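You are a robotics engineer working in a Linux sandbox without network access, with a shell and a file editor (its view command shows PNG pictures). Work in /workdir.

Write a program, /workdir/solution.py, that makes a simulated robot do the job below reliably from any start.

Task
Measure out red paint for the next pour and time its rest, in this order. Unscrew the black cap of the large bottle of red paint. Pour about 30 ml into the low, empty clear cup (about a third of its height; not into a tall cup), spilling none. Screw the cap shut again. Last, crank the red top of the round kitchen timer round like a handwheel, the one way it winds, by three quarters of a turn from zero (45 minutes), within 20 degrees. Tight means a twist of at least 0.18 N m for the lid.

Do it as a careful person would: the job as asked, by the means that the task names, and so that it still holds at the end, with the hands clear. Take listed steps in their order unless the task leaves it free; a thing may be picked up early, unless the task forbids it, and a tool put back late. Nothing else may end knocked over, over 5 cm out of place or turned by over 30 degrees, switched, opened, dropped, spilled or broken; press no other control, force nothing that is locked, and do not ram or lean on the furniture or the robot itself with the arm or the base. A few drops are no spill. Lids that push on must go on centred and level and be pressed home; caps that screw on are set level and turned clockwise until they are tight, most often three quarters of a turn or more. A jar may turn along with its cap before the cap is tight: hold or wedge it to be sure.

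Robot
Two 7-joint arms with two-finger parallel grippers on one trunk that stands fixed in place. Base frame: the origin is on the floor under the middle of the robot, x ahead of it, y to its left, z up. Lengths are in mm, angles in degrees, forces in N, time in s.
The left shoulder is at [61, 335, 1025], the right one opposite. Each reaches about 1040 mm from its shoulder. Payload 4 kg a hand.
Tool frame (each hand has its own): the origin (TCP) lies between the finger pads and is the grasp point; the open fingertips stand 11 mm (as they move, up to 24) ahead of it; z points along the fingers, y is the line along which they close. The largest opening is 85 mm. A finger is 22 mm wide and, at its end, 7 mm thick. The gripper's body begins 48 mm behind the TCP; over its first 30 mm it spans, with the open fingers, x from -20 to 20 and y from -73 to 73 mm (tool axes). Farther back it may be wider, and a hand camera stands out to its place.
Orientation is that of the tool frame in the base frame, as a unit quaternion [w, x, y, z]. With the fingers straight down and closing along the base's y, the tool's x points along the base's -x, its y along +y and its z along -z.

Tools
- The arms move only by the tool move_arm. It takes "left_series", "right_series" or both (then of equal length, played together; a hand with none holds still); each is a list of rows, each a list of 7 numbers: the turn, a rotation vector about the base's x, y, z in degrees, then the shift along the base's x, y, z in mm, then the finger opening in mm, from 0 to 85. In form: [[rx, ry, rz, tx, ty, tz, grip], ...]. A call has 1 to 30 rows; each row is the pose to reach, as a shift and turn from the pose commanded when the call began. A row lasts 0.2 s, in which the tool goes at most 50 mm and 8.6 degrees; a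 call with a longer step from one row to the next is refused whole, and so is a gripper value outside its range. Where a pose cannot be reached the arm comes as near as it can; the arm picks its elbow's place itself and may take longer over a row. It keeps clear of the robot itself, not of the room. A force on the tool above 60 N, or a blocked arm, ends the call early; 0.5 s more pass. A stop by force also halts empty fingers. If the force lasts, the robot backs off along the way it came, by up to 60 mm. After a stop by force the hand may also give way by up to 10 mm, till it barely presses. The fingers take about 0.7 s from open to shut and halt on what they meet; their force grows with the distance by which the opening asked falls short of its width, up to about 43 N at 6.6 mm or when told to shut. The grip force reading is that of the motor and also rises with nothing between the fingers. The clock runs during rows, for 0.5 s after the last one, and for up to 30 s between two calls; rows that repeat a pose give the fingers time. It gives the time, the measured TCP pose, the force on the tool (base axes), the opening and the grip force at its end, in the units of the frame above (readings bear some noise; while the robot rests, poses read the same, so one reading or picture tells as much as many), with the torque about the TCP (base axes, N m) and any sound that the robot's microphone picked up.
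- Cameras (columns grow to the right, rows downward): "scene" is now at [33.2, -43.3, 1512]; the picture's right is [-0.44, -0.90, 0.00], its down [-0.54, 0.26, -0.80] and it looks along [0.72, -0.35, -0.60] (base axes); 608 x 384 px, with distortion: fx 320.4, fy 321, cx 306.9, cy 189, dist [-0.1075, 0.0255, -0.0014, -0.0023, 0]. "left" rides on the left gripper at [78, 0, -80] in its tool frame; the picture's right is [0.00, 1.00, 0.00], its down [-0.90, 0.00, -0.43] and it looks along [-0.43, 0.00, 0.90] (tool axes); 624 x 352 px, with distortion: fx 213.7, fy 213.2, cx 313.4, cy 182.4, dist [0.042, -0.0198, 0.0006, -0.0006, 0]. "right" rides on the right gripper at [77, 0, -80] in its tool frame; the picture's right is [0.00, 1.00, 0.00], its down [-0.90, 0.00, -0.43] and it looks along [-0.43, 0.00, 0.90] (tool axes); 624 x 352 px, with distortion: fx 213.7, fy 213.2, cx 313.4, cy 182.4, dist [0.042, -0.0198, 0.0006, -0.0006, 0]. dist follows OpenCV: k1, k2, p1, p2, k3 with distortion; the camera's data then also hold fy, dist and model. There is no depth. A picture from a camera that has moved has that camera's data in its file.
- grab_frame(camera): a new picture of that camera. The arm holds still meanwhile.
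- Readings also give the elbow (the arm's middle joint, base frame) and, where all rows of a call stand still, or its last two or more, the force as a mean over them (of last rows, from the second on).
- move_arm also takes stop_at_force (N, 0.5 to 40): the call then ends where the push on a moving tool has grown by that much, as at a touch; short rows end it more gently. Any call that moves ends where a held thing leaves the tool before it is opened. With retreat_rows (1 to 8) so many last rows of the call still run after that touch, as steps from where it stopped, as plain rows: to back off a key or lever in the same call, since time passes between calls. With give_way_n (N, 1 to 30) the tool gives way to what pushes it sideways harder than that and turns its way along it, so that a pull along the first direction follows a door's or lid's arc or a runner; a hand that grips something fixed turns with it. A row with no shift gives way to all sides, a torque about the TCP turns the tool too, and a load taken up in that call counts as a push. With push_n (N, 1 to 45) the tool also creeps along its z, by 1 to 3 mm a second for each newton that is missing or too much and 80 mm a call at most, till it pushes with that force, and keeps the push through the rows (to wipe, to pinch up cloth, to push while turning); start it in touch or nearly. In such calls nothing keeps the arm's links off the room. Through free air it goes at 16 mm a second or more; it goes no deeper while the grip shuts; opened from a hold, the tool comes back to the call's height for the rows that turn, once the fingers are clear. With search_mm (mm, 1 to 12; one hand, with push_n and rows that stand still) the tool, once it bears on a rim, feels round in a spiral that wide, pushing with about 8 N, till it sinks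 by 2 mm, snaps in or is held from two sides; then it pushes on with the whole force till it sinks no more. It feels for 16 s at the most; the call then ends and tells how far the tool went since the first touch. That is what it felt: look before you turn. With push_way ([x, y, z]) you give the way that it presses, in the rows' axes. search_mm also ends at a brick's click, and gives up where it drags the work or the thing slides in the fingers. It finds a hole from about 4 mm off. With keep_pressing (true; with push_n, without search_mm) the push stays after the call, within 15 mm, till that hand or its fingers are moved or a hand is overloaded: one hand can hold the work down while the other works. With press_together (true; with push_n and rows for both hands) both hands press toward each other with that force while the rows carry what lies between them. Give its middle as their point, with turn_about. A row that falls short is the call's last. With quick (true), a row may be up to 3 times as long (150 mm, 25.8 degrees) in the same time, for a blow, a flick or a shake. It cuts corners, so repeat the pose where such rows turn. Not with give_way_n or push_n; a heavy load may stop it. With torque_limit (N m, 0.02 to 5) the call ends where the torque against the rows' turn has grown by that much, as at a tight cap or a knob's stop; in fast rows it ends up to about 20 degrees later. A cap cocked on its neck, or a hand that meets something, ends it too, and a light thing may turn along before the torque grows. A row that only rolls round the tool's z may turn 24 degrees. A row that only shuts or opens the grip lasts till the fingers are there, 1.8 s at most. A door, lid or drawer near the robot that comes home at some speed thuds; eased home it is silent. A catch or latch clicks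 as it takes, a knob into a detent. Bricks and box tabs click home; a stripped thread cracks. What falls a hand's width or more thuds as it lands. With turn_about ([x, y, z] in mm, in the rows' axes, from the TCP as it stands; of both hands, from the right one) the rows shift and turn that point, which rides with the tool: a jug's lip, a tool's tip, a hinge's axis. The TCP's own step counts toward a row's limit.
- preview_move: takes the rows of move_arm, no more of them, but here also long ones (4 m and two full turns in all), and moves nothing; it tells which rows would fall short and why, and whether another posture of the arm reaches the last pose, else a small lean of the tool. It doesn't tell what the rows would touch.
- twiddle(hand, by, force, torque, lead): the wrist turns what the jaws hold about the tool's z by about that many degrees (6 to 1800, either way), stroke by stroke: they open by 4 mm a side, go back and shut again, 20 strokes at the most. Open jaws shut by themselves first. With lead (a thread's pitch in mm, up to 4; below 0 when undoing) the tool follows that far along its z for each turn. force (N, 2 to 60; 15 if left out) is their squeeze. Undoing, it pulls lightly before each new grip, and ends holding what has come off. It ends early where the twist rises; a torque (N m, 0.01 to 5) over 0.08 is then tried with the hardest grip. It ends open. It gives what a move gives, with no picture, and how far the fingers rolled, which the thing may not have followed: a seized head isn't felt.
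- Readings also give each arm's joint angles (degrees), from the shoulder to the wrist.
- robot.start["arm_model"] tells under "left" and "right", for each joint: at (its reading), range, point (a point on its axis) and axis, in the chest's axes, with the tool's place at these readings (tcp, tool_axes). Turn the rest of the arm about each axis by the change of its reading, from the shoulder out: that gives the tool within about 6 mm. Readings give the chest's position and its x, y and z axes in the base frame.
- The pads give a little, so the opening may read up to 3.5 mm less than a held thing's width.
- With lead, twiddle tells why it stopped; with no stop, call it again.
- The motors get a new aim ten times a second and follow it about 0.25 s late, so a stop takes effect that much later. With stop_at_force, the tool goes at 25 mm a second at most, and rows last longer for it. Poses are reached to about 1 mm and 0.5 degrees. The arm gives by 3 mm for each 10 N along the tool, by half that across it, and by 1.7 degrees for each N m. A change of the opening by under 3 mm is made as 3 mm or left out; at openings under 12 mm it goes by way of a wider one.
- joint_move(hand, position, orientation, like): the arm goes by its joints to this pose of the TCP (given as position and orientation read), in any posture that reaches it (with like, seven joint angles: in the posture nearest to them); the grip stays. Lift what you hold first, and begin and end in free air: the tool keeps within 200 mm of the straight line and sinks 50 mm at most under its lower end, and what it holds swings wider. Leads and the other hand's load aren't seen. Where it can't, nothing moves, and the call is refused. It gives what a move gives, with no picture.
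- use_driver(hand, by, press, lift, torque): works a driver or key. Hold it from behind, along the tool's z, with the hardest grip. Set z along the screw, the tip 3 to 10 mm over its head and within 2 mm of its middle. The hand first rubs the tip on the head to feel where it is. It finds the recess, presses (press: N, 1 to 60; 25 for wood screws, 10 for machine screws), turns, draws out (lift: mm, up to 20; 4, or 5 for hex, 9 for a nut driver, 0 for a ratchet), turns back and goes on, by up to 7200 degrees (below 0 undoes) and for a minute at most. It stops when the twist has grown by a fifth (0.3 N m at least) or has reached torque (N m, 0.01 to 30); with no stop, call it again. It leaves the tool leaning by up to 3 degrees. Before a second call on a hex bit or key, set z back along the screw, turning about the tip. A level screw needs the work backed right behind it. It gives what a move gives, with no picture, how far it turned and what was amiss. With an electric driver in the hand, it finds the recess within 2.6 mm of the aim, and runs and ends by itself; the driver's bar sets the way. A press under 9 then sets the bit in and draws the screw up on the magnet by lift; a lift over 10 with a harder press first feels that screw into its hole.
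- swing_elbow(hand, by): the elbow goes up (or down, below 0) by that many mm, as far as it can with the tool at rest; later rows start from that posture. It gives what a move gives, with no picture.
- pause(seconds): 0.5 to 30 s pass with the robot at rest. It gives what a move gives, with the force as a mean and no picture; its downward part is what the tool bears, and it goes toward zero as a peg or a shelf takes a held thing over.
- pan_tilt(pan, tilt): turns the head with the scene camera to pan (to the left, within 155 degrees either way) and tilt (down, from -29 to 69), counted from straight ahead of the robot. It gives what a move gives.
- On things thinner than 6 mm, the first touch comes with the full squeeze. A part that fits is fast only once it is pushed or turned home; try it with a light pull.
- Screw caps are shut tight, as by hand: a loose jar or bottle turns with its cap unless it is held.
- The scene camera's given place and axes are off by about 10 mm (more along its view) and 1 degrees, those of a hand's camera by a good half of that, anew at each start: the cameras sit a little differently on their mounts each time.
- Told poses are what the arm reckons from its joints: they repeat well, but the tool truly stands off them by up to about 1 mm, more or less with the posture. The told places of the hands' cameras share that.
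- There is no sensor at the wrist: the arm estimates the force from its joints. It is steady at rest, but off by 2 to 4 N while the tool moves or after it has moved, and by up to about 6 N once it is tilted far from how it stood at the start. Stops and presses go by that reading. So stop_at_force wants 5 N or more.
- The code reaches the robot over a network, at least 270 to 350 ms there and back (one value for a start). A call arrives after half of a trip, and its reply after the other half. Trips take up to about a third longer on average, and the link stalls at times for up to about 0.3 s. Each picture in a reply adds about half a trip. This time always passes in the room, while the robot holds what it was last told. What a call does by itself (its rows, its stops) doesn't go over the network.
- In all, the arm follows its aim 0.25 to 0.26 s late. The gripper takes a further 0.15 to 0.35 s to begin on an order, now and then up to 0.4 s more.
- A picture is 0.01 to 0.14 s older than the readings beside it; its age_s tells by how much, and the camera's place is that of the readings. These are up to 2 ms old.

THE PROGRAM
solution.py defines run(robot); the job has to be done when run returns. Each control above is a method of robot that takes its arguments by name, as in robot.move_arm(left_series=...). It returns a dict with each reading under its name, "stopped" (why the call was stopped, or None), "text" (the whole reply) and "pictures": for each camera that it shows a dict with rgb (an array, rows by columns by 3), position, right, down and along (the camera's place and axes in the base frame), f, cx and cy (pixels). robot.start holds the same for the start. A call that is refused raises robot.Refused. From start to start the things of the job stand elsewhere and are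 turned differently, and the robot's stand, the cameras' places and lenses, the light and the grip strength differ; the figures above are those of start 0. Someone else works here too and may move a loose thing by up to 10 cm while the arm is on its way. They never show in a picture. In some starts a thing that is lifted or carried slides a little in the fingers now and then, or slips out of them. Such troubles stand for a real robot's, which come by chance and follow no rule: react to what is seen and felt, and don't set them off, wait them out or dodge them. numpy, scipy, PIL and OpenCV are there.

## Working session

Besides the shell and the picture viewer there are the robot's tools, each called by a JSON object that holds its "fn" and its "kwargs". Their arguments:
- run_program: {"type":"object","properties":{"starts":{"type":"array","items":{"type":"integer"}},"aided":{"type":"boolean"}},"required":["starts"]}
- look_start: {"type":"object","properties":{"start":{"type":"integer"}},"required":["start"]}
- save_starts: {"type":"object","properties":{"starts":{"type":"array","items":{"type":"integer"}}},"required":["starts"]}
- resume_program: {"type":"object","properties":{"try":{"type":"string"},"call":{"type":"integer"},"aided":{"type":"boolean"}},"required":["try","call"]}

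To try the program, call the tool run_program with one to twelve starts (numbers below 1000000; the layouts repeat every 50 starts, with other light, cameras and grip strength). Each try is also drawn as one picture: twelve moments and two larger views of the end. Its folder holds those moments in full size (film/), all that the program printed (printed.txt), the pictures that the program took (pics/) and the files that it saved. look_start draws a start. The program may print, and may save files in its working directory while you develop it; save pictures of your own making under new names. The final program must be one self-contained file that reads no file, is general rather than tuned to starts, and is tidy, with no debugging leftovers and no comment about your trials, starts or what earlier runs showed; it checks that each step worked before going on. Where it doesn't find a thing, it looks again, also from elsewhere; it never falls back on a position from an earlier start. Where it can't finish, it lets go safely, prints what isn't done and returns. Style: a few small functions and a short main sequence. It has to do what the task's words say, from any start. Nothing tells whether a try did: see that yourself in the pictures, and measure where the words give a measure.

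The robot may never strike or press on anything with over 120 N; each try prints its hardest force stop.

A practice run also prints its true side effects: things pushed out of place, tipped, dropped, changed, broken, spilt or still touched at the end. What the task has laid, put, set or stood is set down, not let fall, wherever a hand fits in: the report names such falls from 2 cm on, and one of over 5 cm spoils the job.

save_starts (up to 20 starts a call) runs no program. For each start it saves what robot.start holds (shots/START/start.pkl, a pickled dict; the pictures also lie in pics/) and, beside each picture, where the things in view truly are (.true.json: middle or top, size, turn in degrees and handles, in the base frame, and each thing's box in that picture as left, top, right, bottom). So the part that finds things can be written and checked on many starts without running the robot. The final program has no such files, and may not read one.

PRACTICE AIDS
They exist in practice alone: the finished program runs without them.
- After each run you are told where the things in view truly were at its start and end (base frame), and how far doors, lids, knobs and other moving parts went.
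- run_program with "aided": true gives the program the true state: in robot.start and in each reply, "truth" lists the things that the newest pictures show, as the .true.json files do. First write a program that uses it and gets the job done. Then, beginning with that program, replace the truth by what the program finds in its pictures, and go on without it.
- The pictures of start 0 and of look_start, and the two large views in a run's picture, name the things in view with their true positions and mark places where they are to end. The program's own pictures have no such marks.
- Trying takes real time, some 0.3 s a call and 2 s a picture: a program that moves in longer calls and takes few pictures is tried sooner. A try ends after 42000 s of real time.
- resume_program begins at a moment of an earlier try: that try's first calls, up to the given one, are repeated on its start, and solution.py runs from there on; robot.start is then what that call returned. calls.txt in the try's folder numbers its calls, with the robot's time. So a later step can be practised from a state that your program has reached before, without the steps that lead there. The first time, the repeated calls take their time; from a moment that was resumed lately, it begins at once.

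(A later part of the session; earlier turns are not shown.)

View /workdir/dev/chk_cups.png

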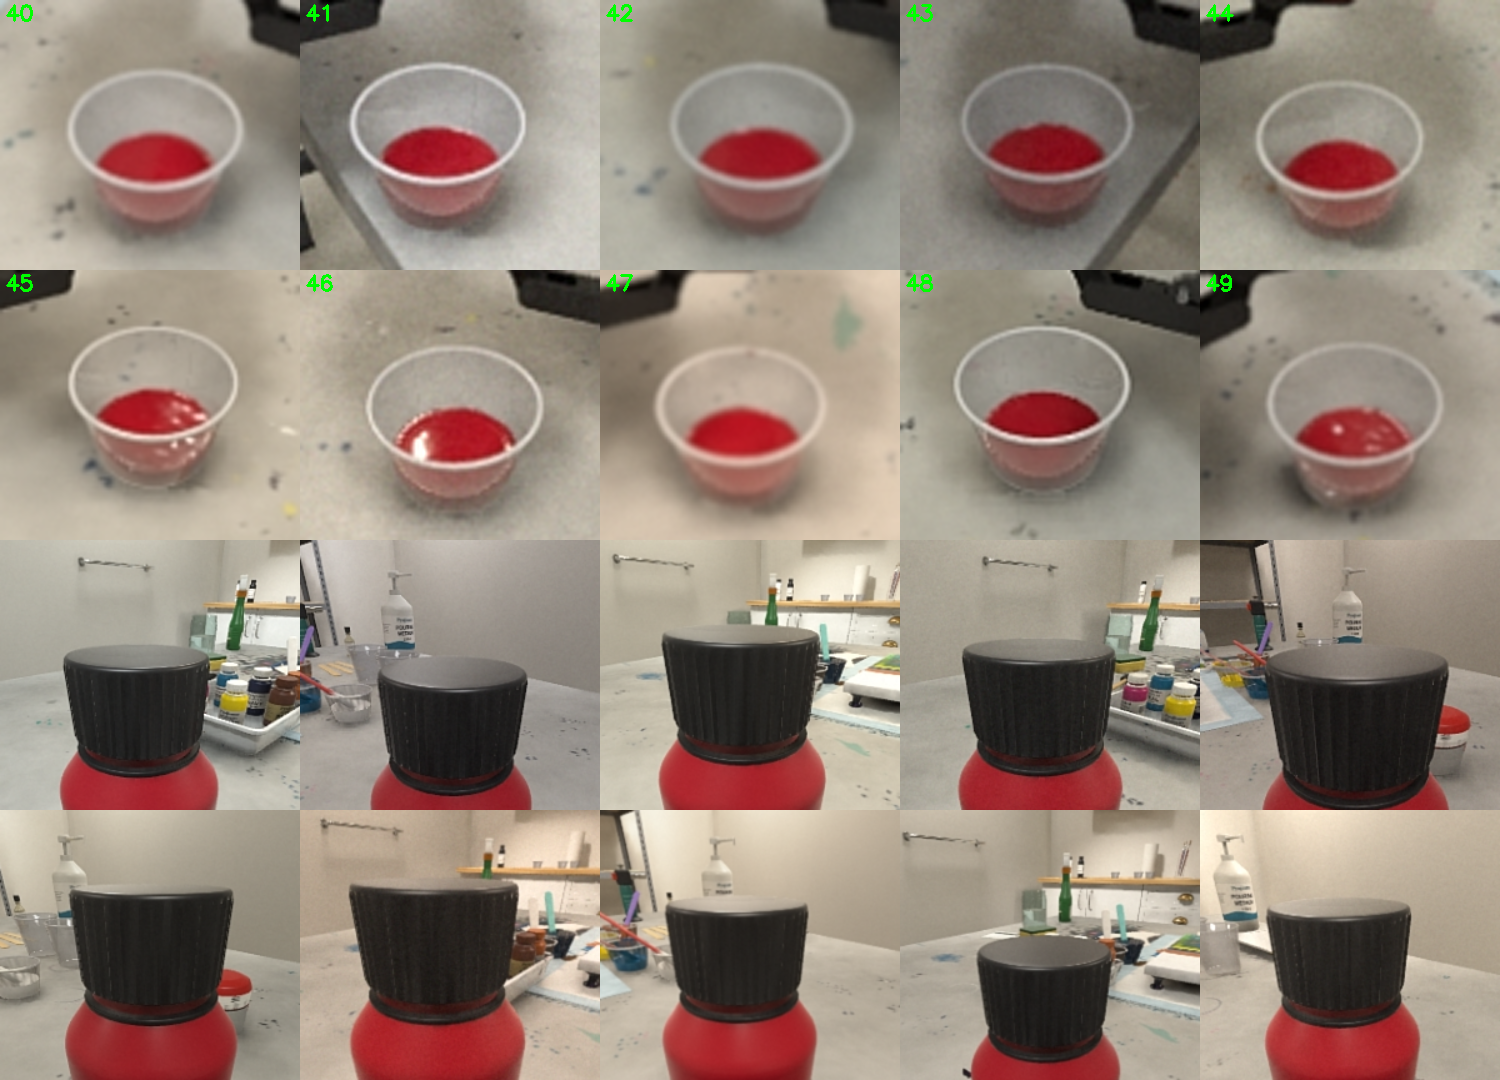

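View /workdir/dev/chk_ends.png

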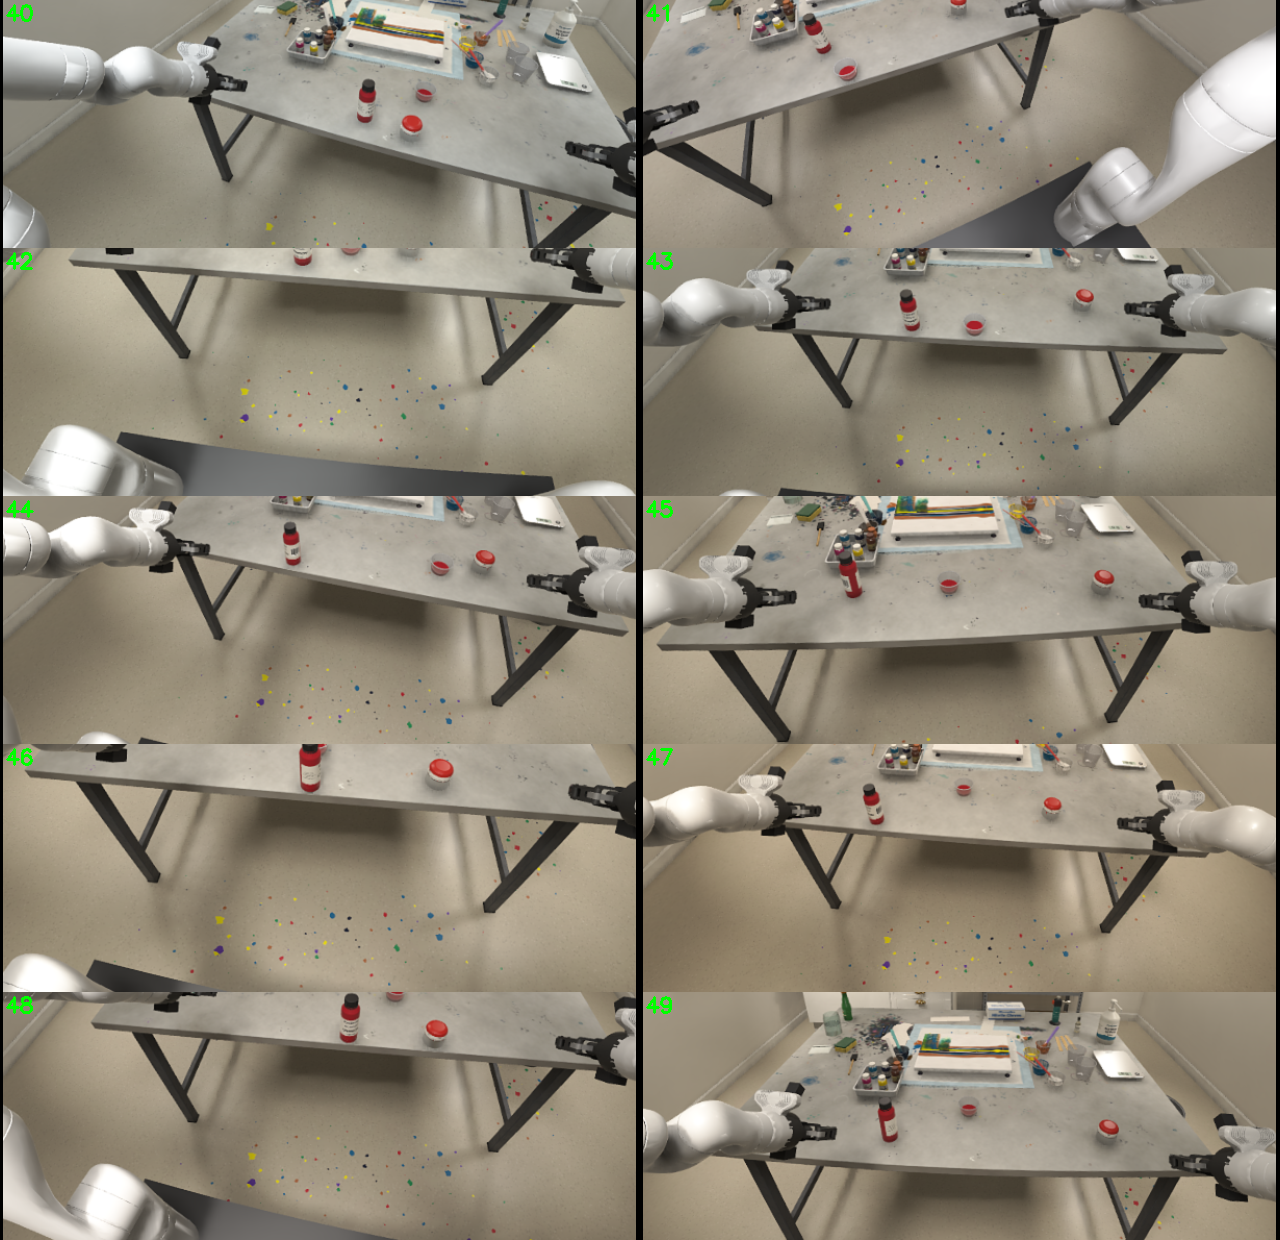

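View /workdir/runs/056_start48/film.png

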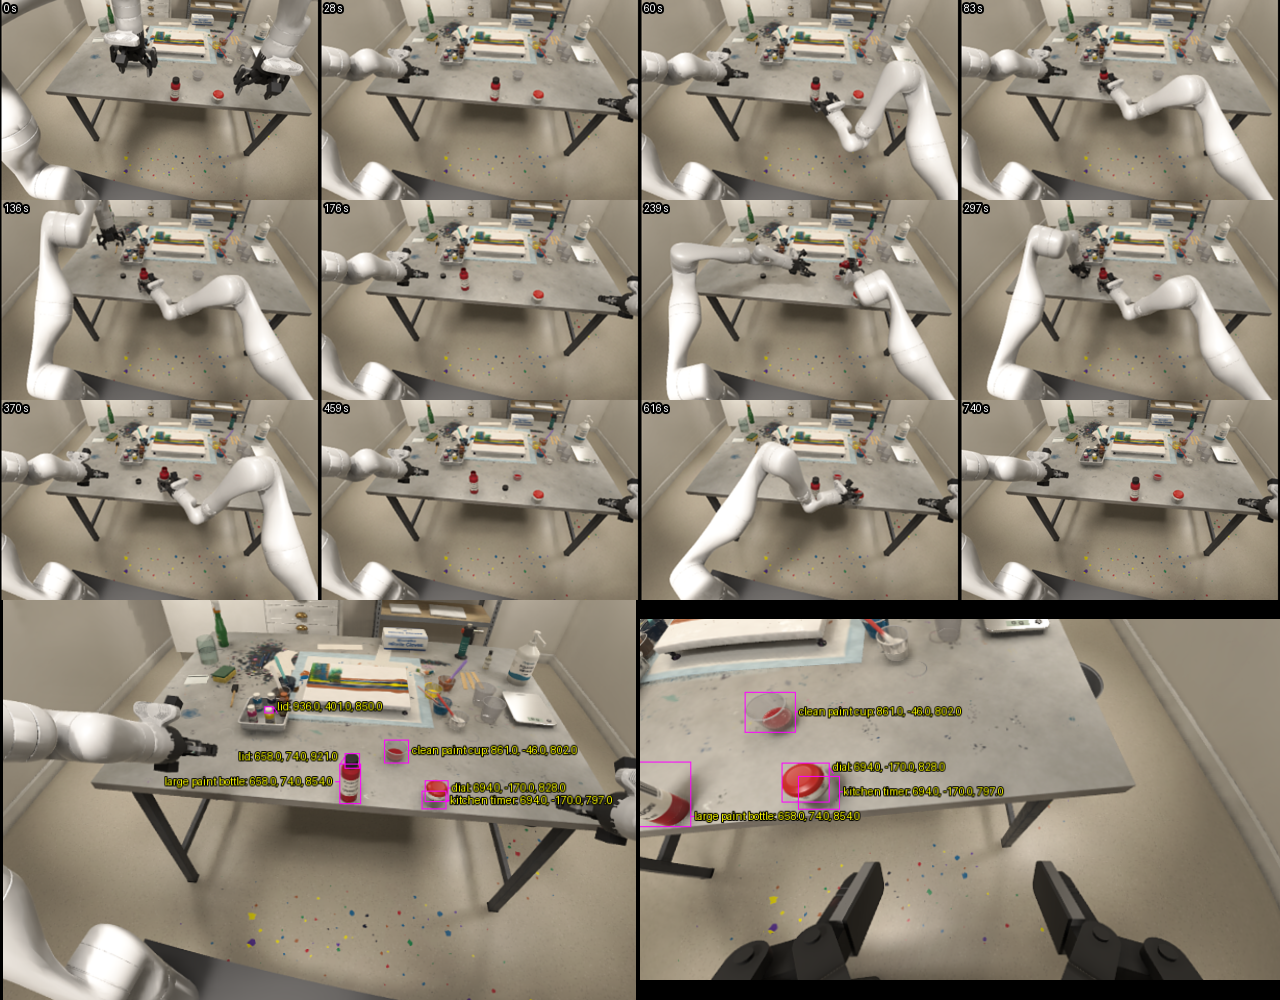

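View /workdir/runs/056_start46/film.png

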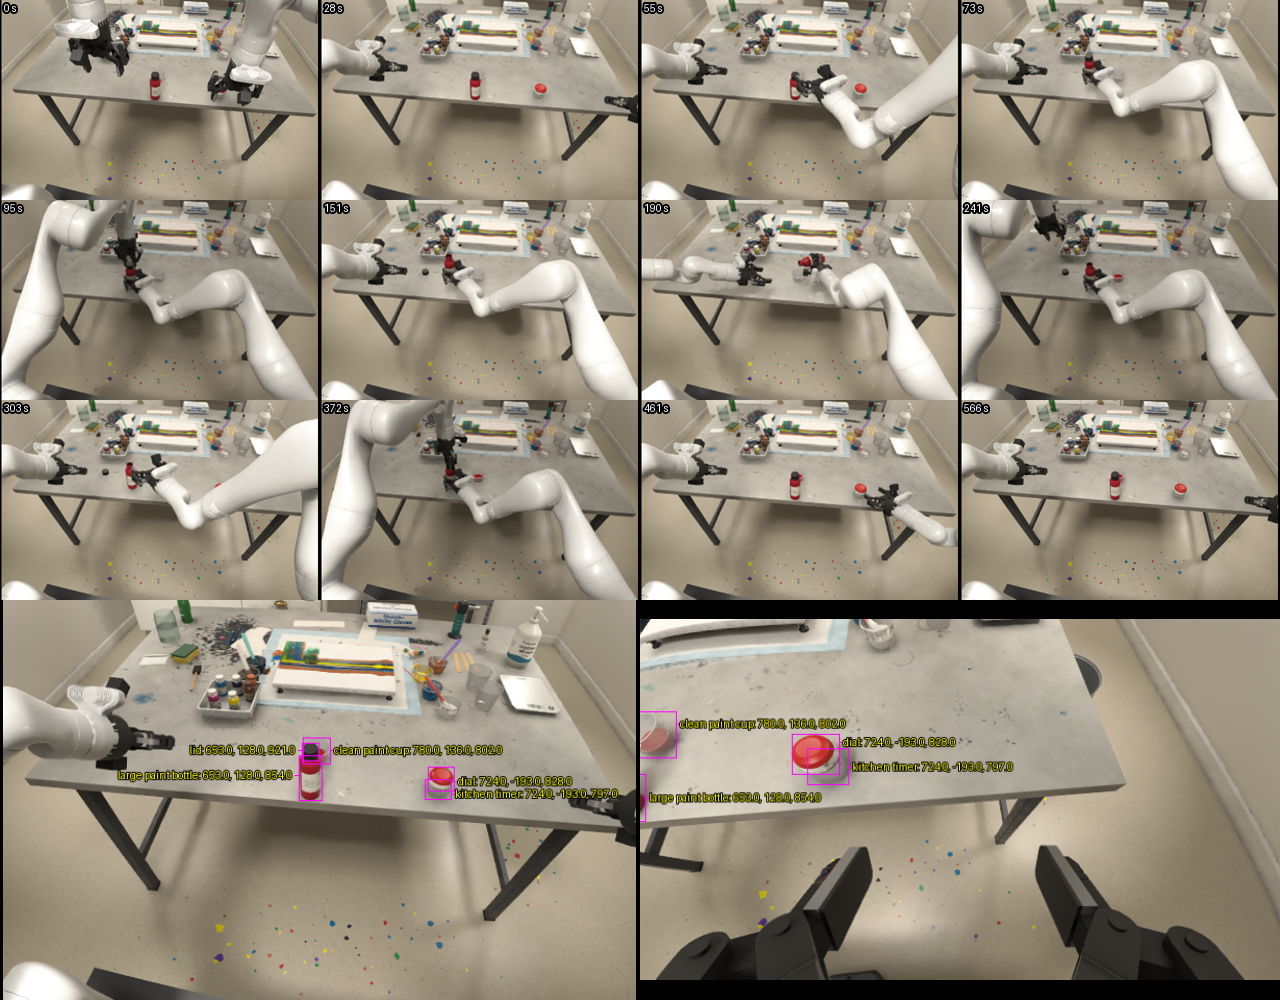

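```bash
cd /workdir && cmp solution.py runs/056_start49/solution.py && echo identical
```

```text
identical
```

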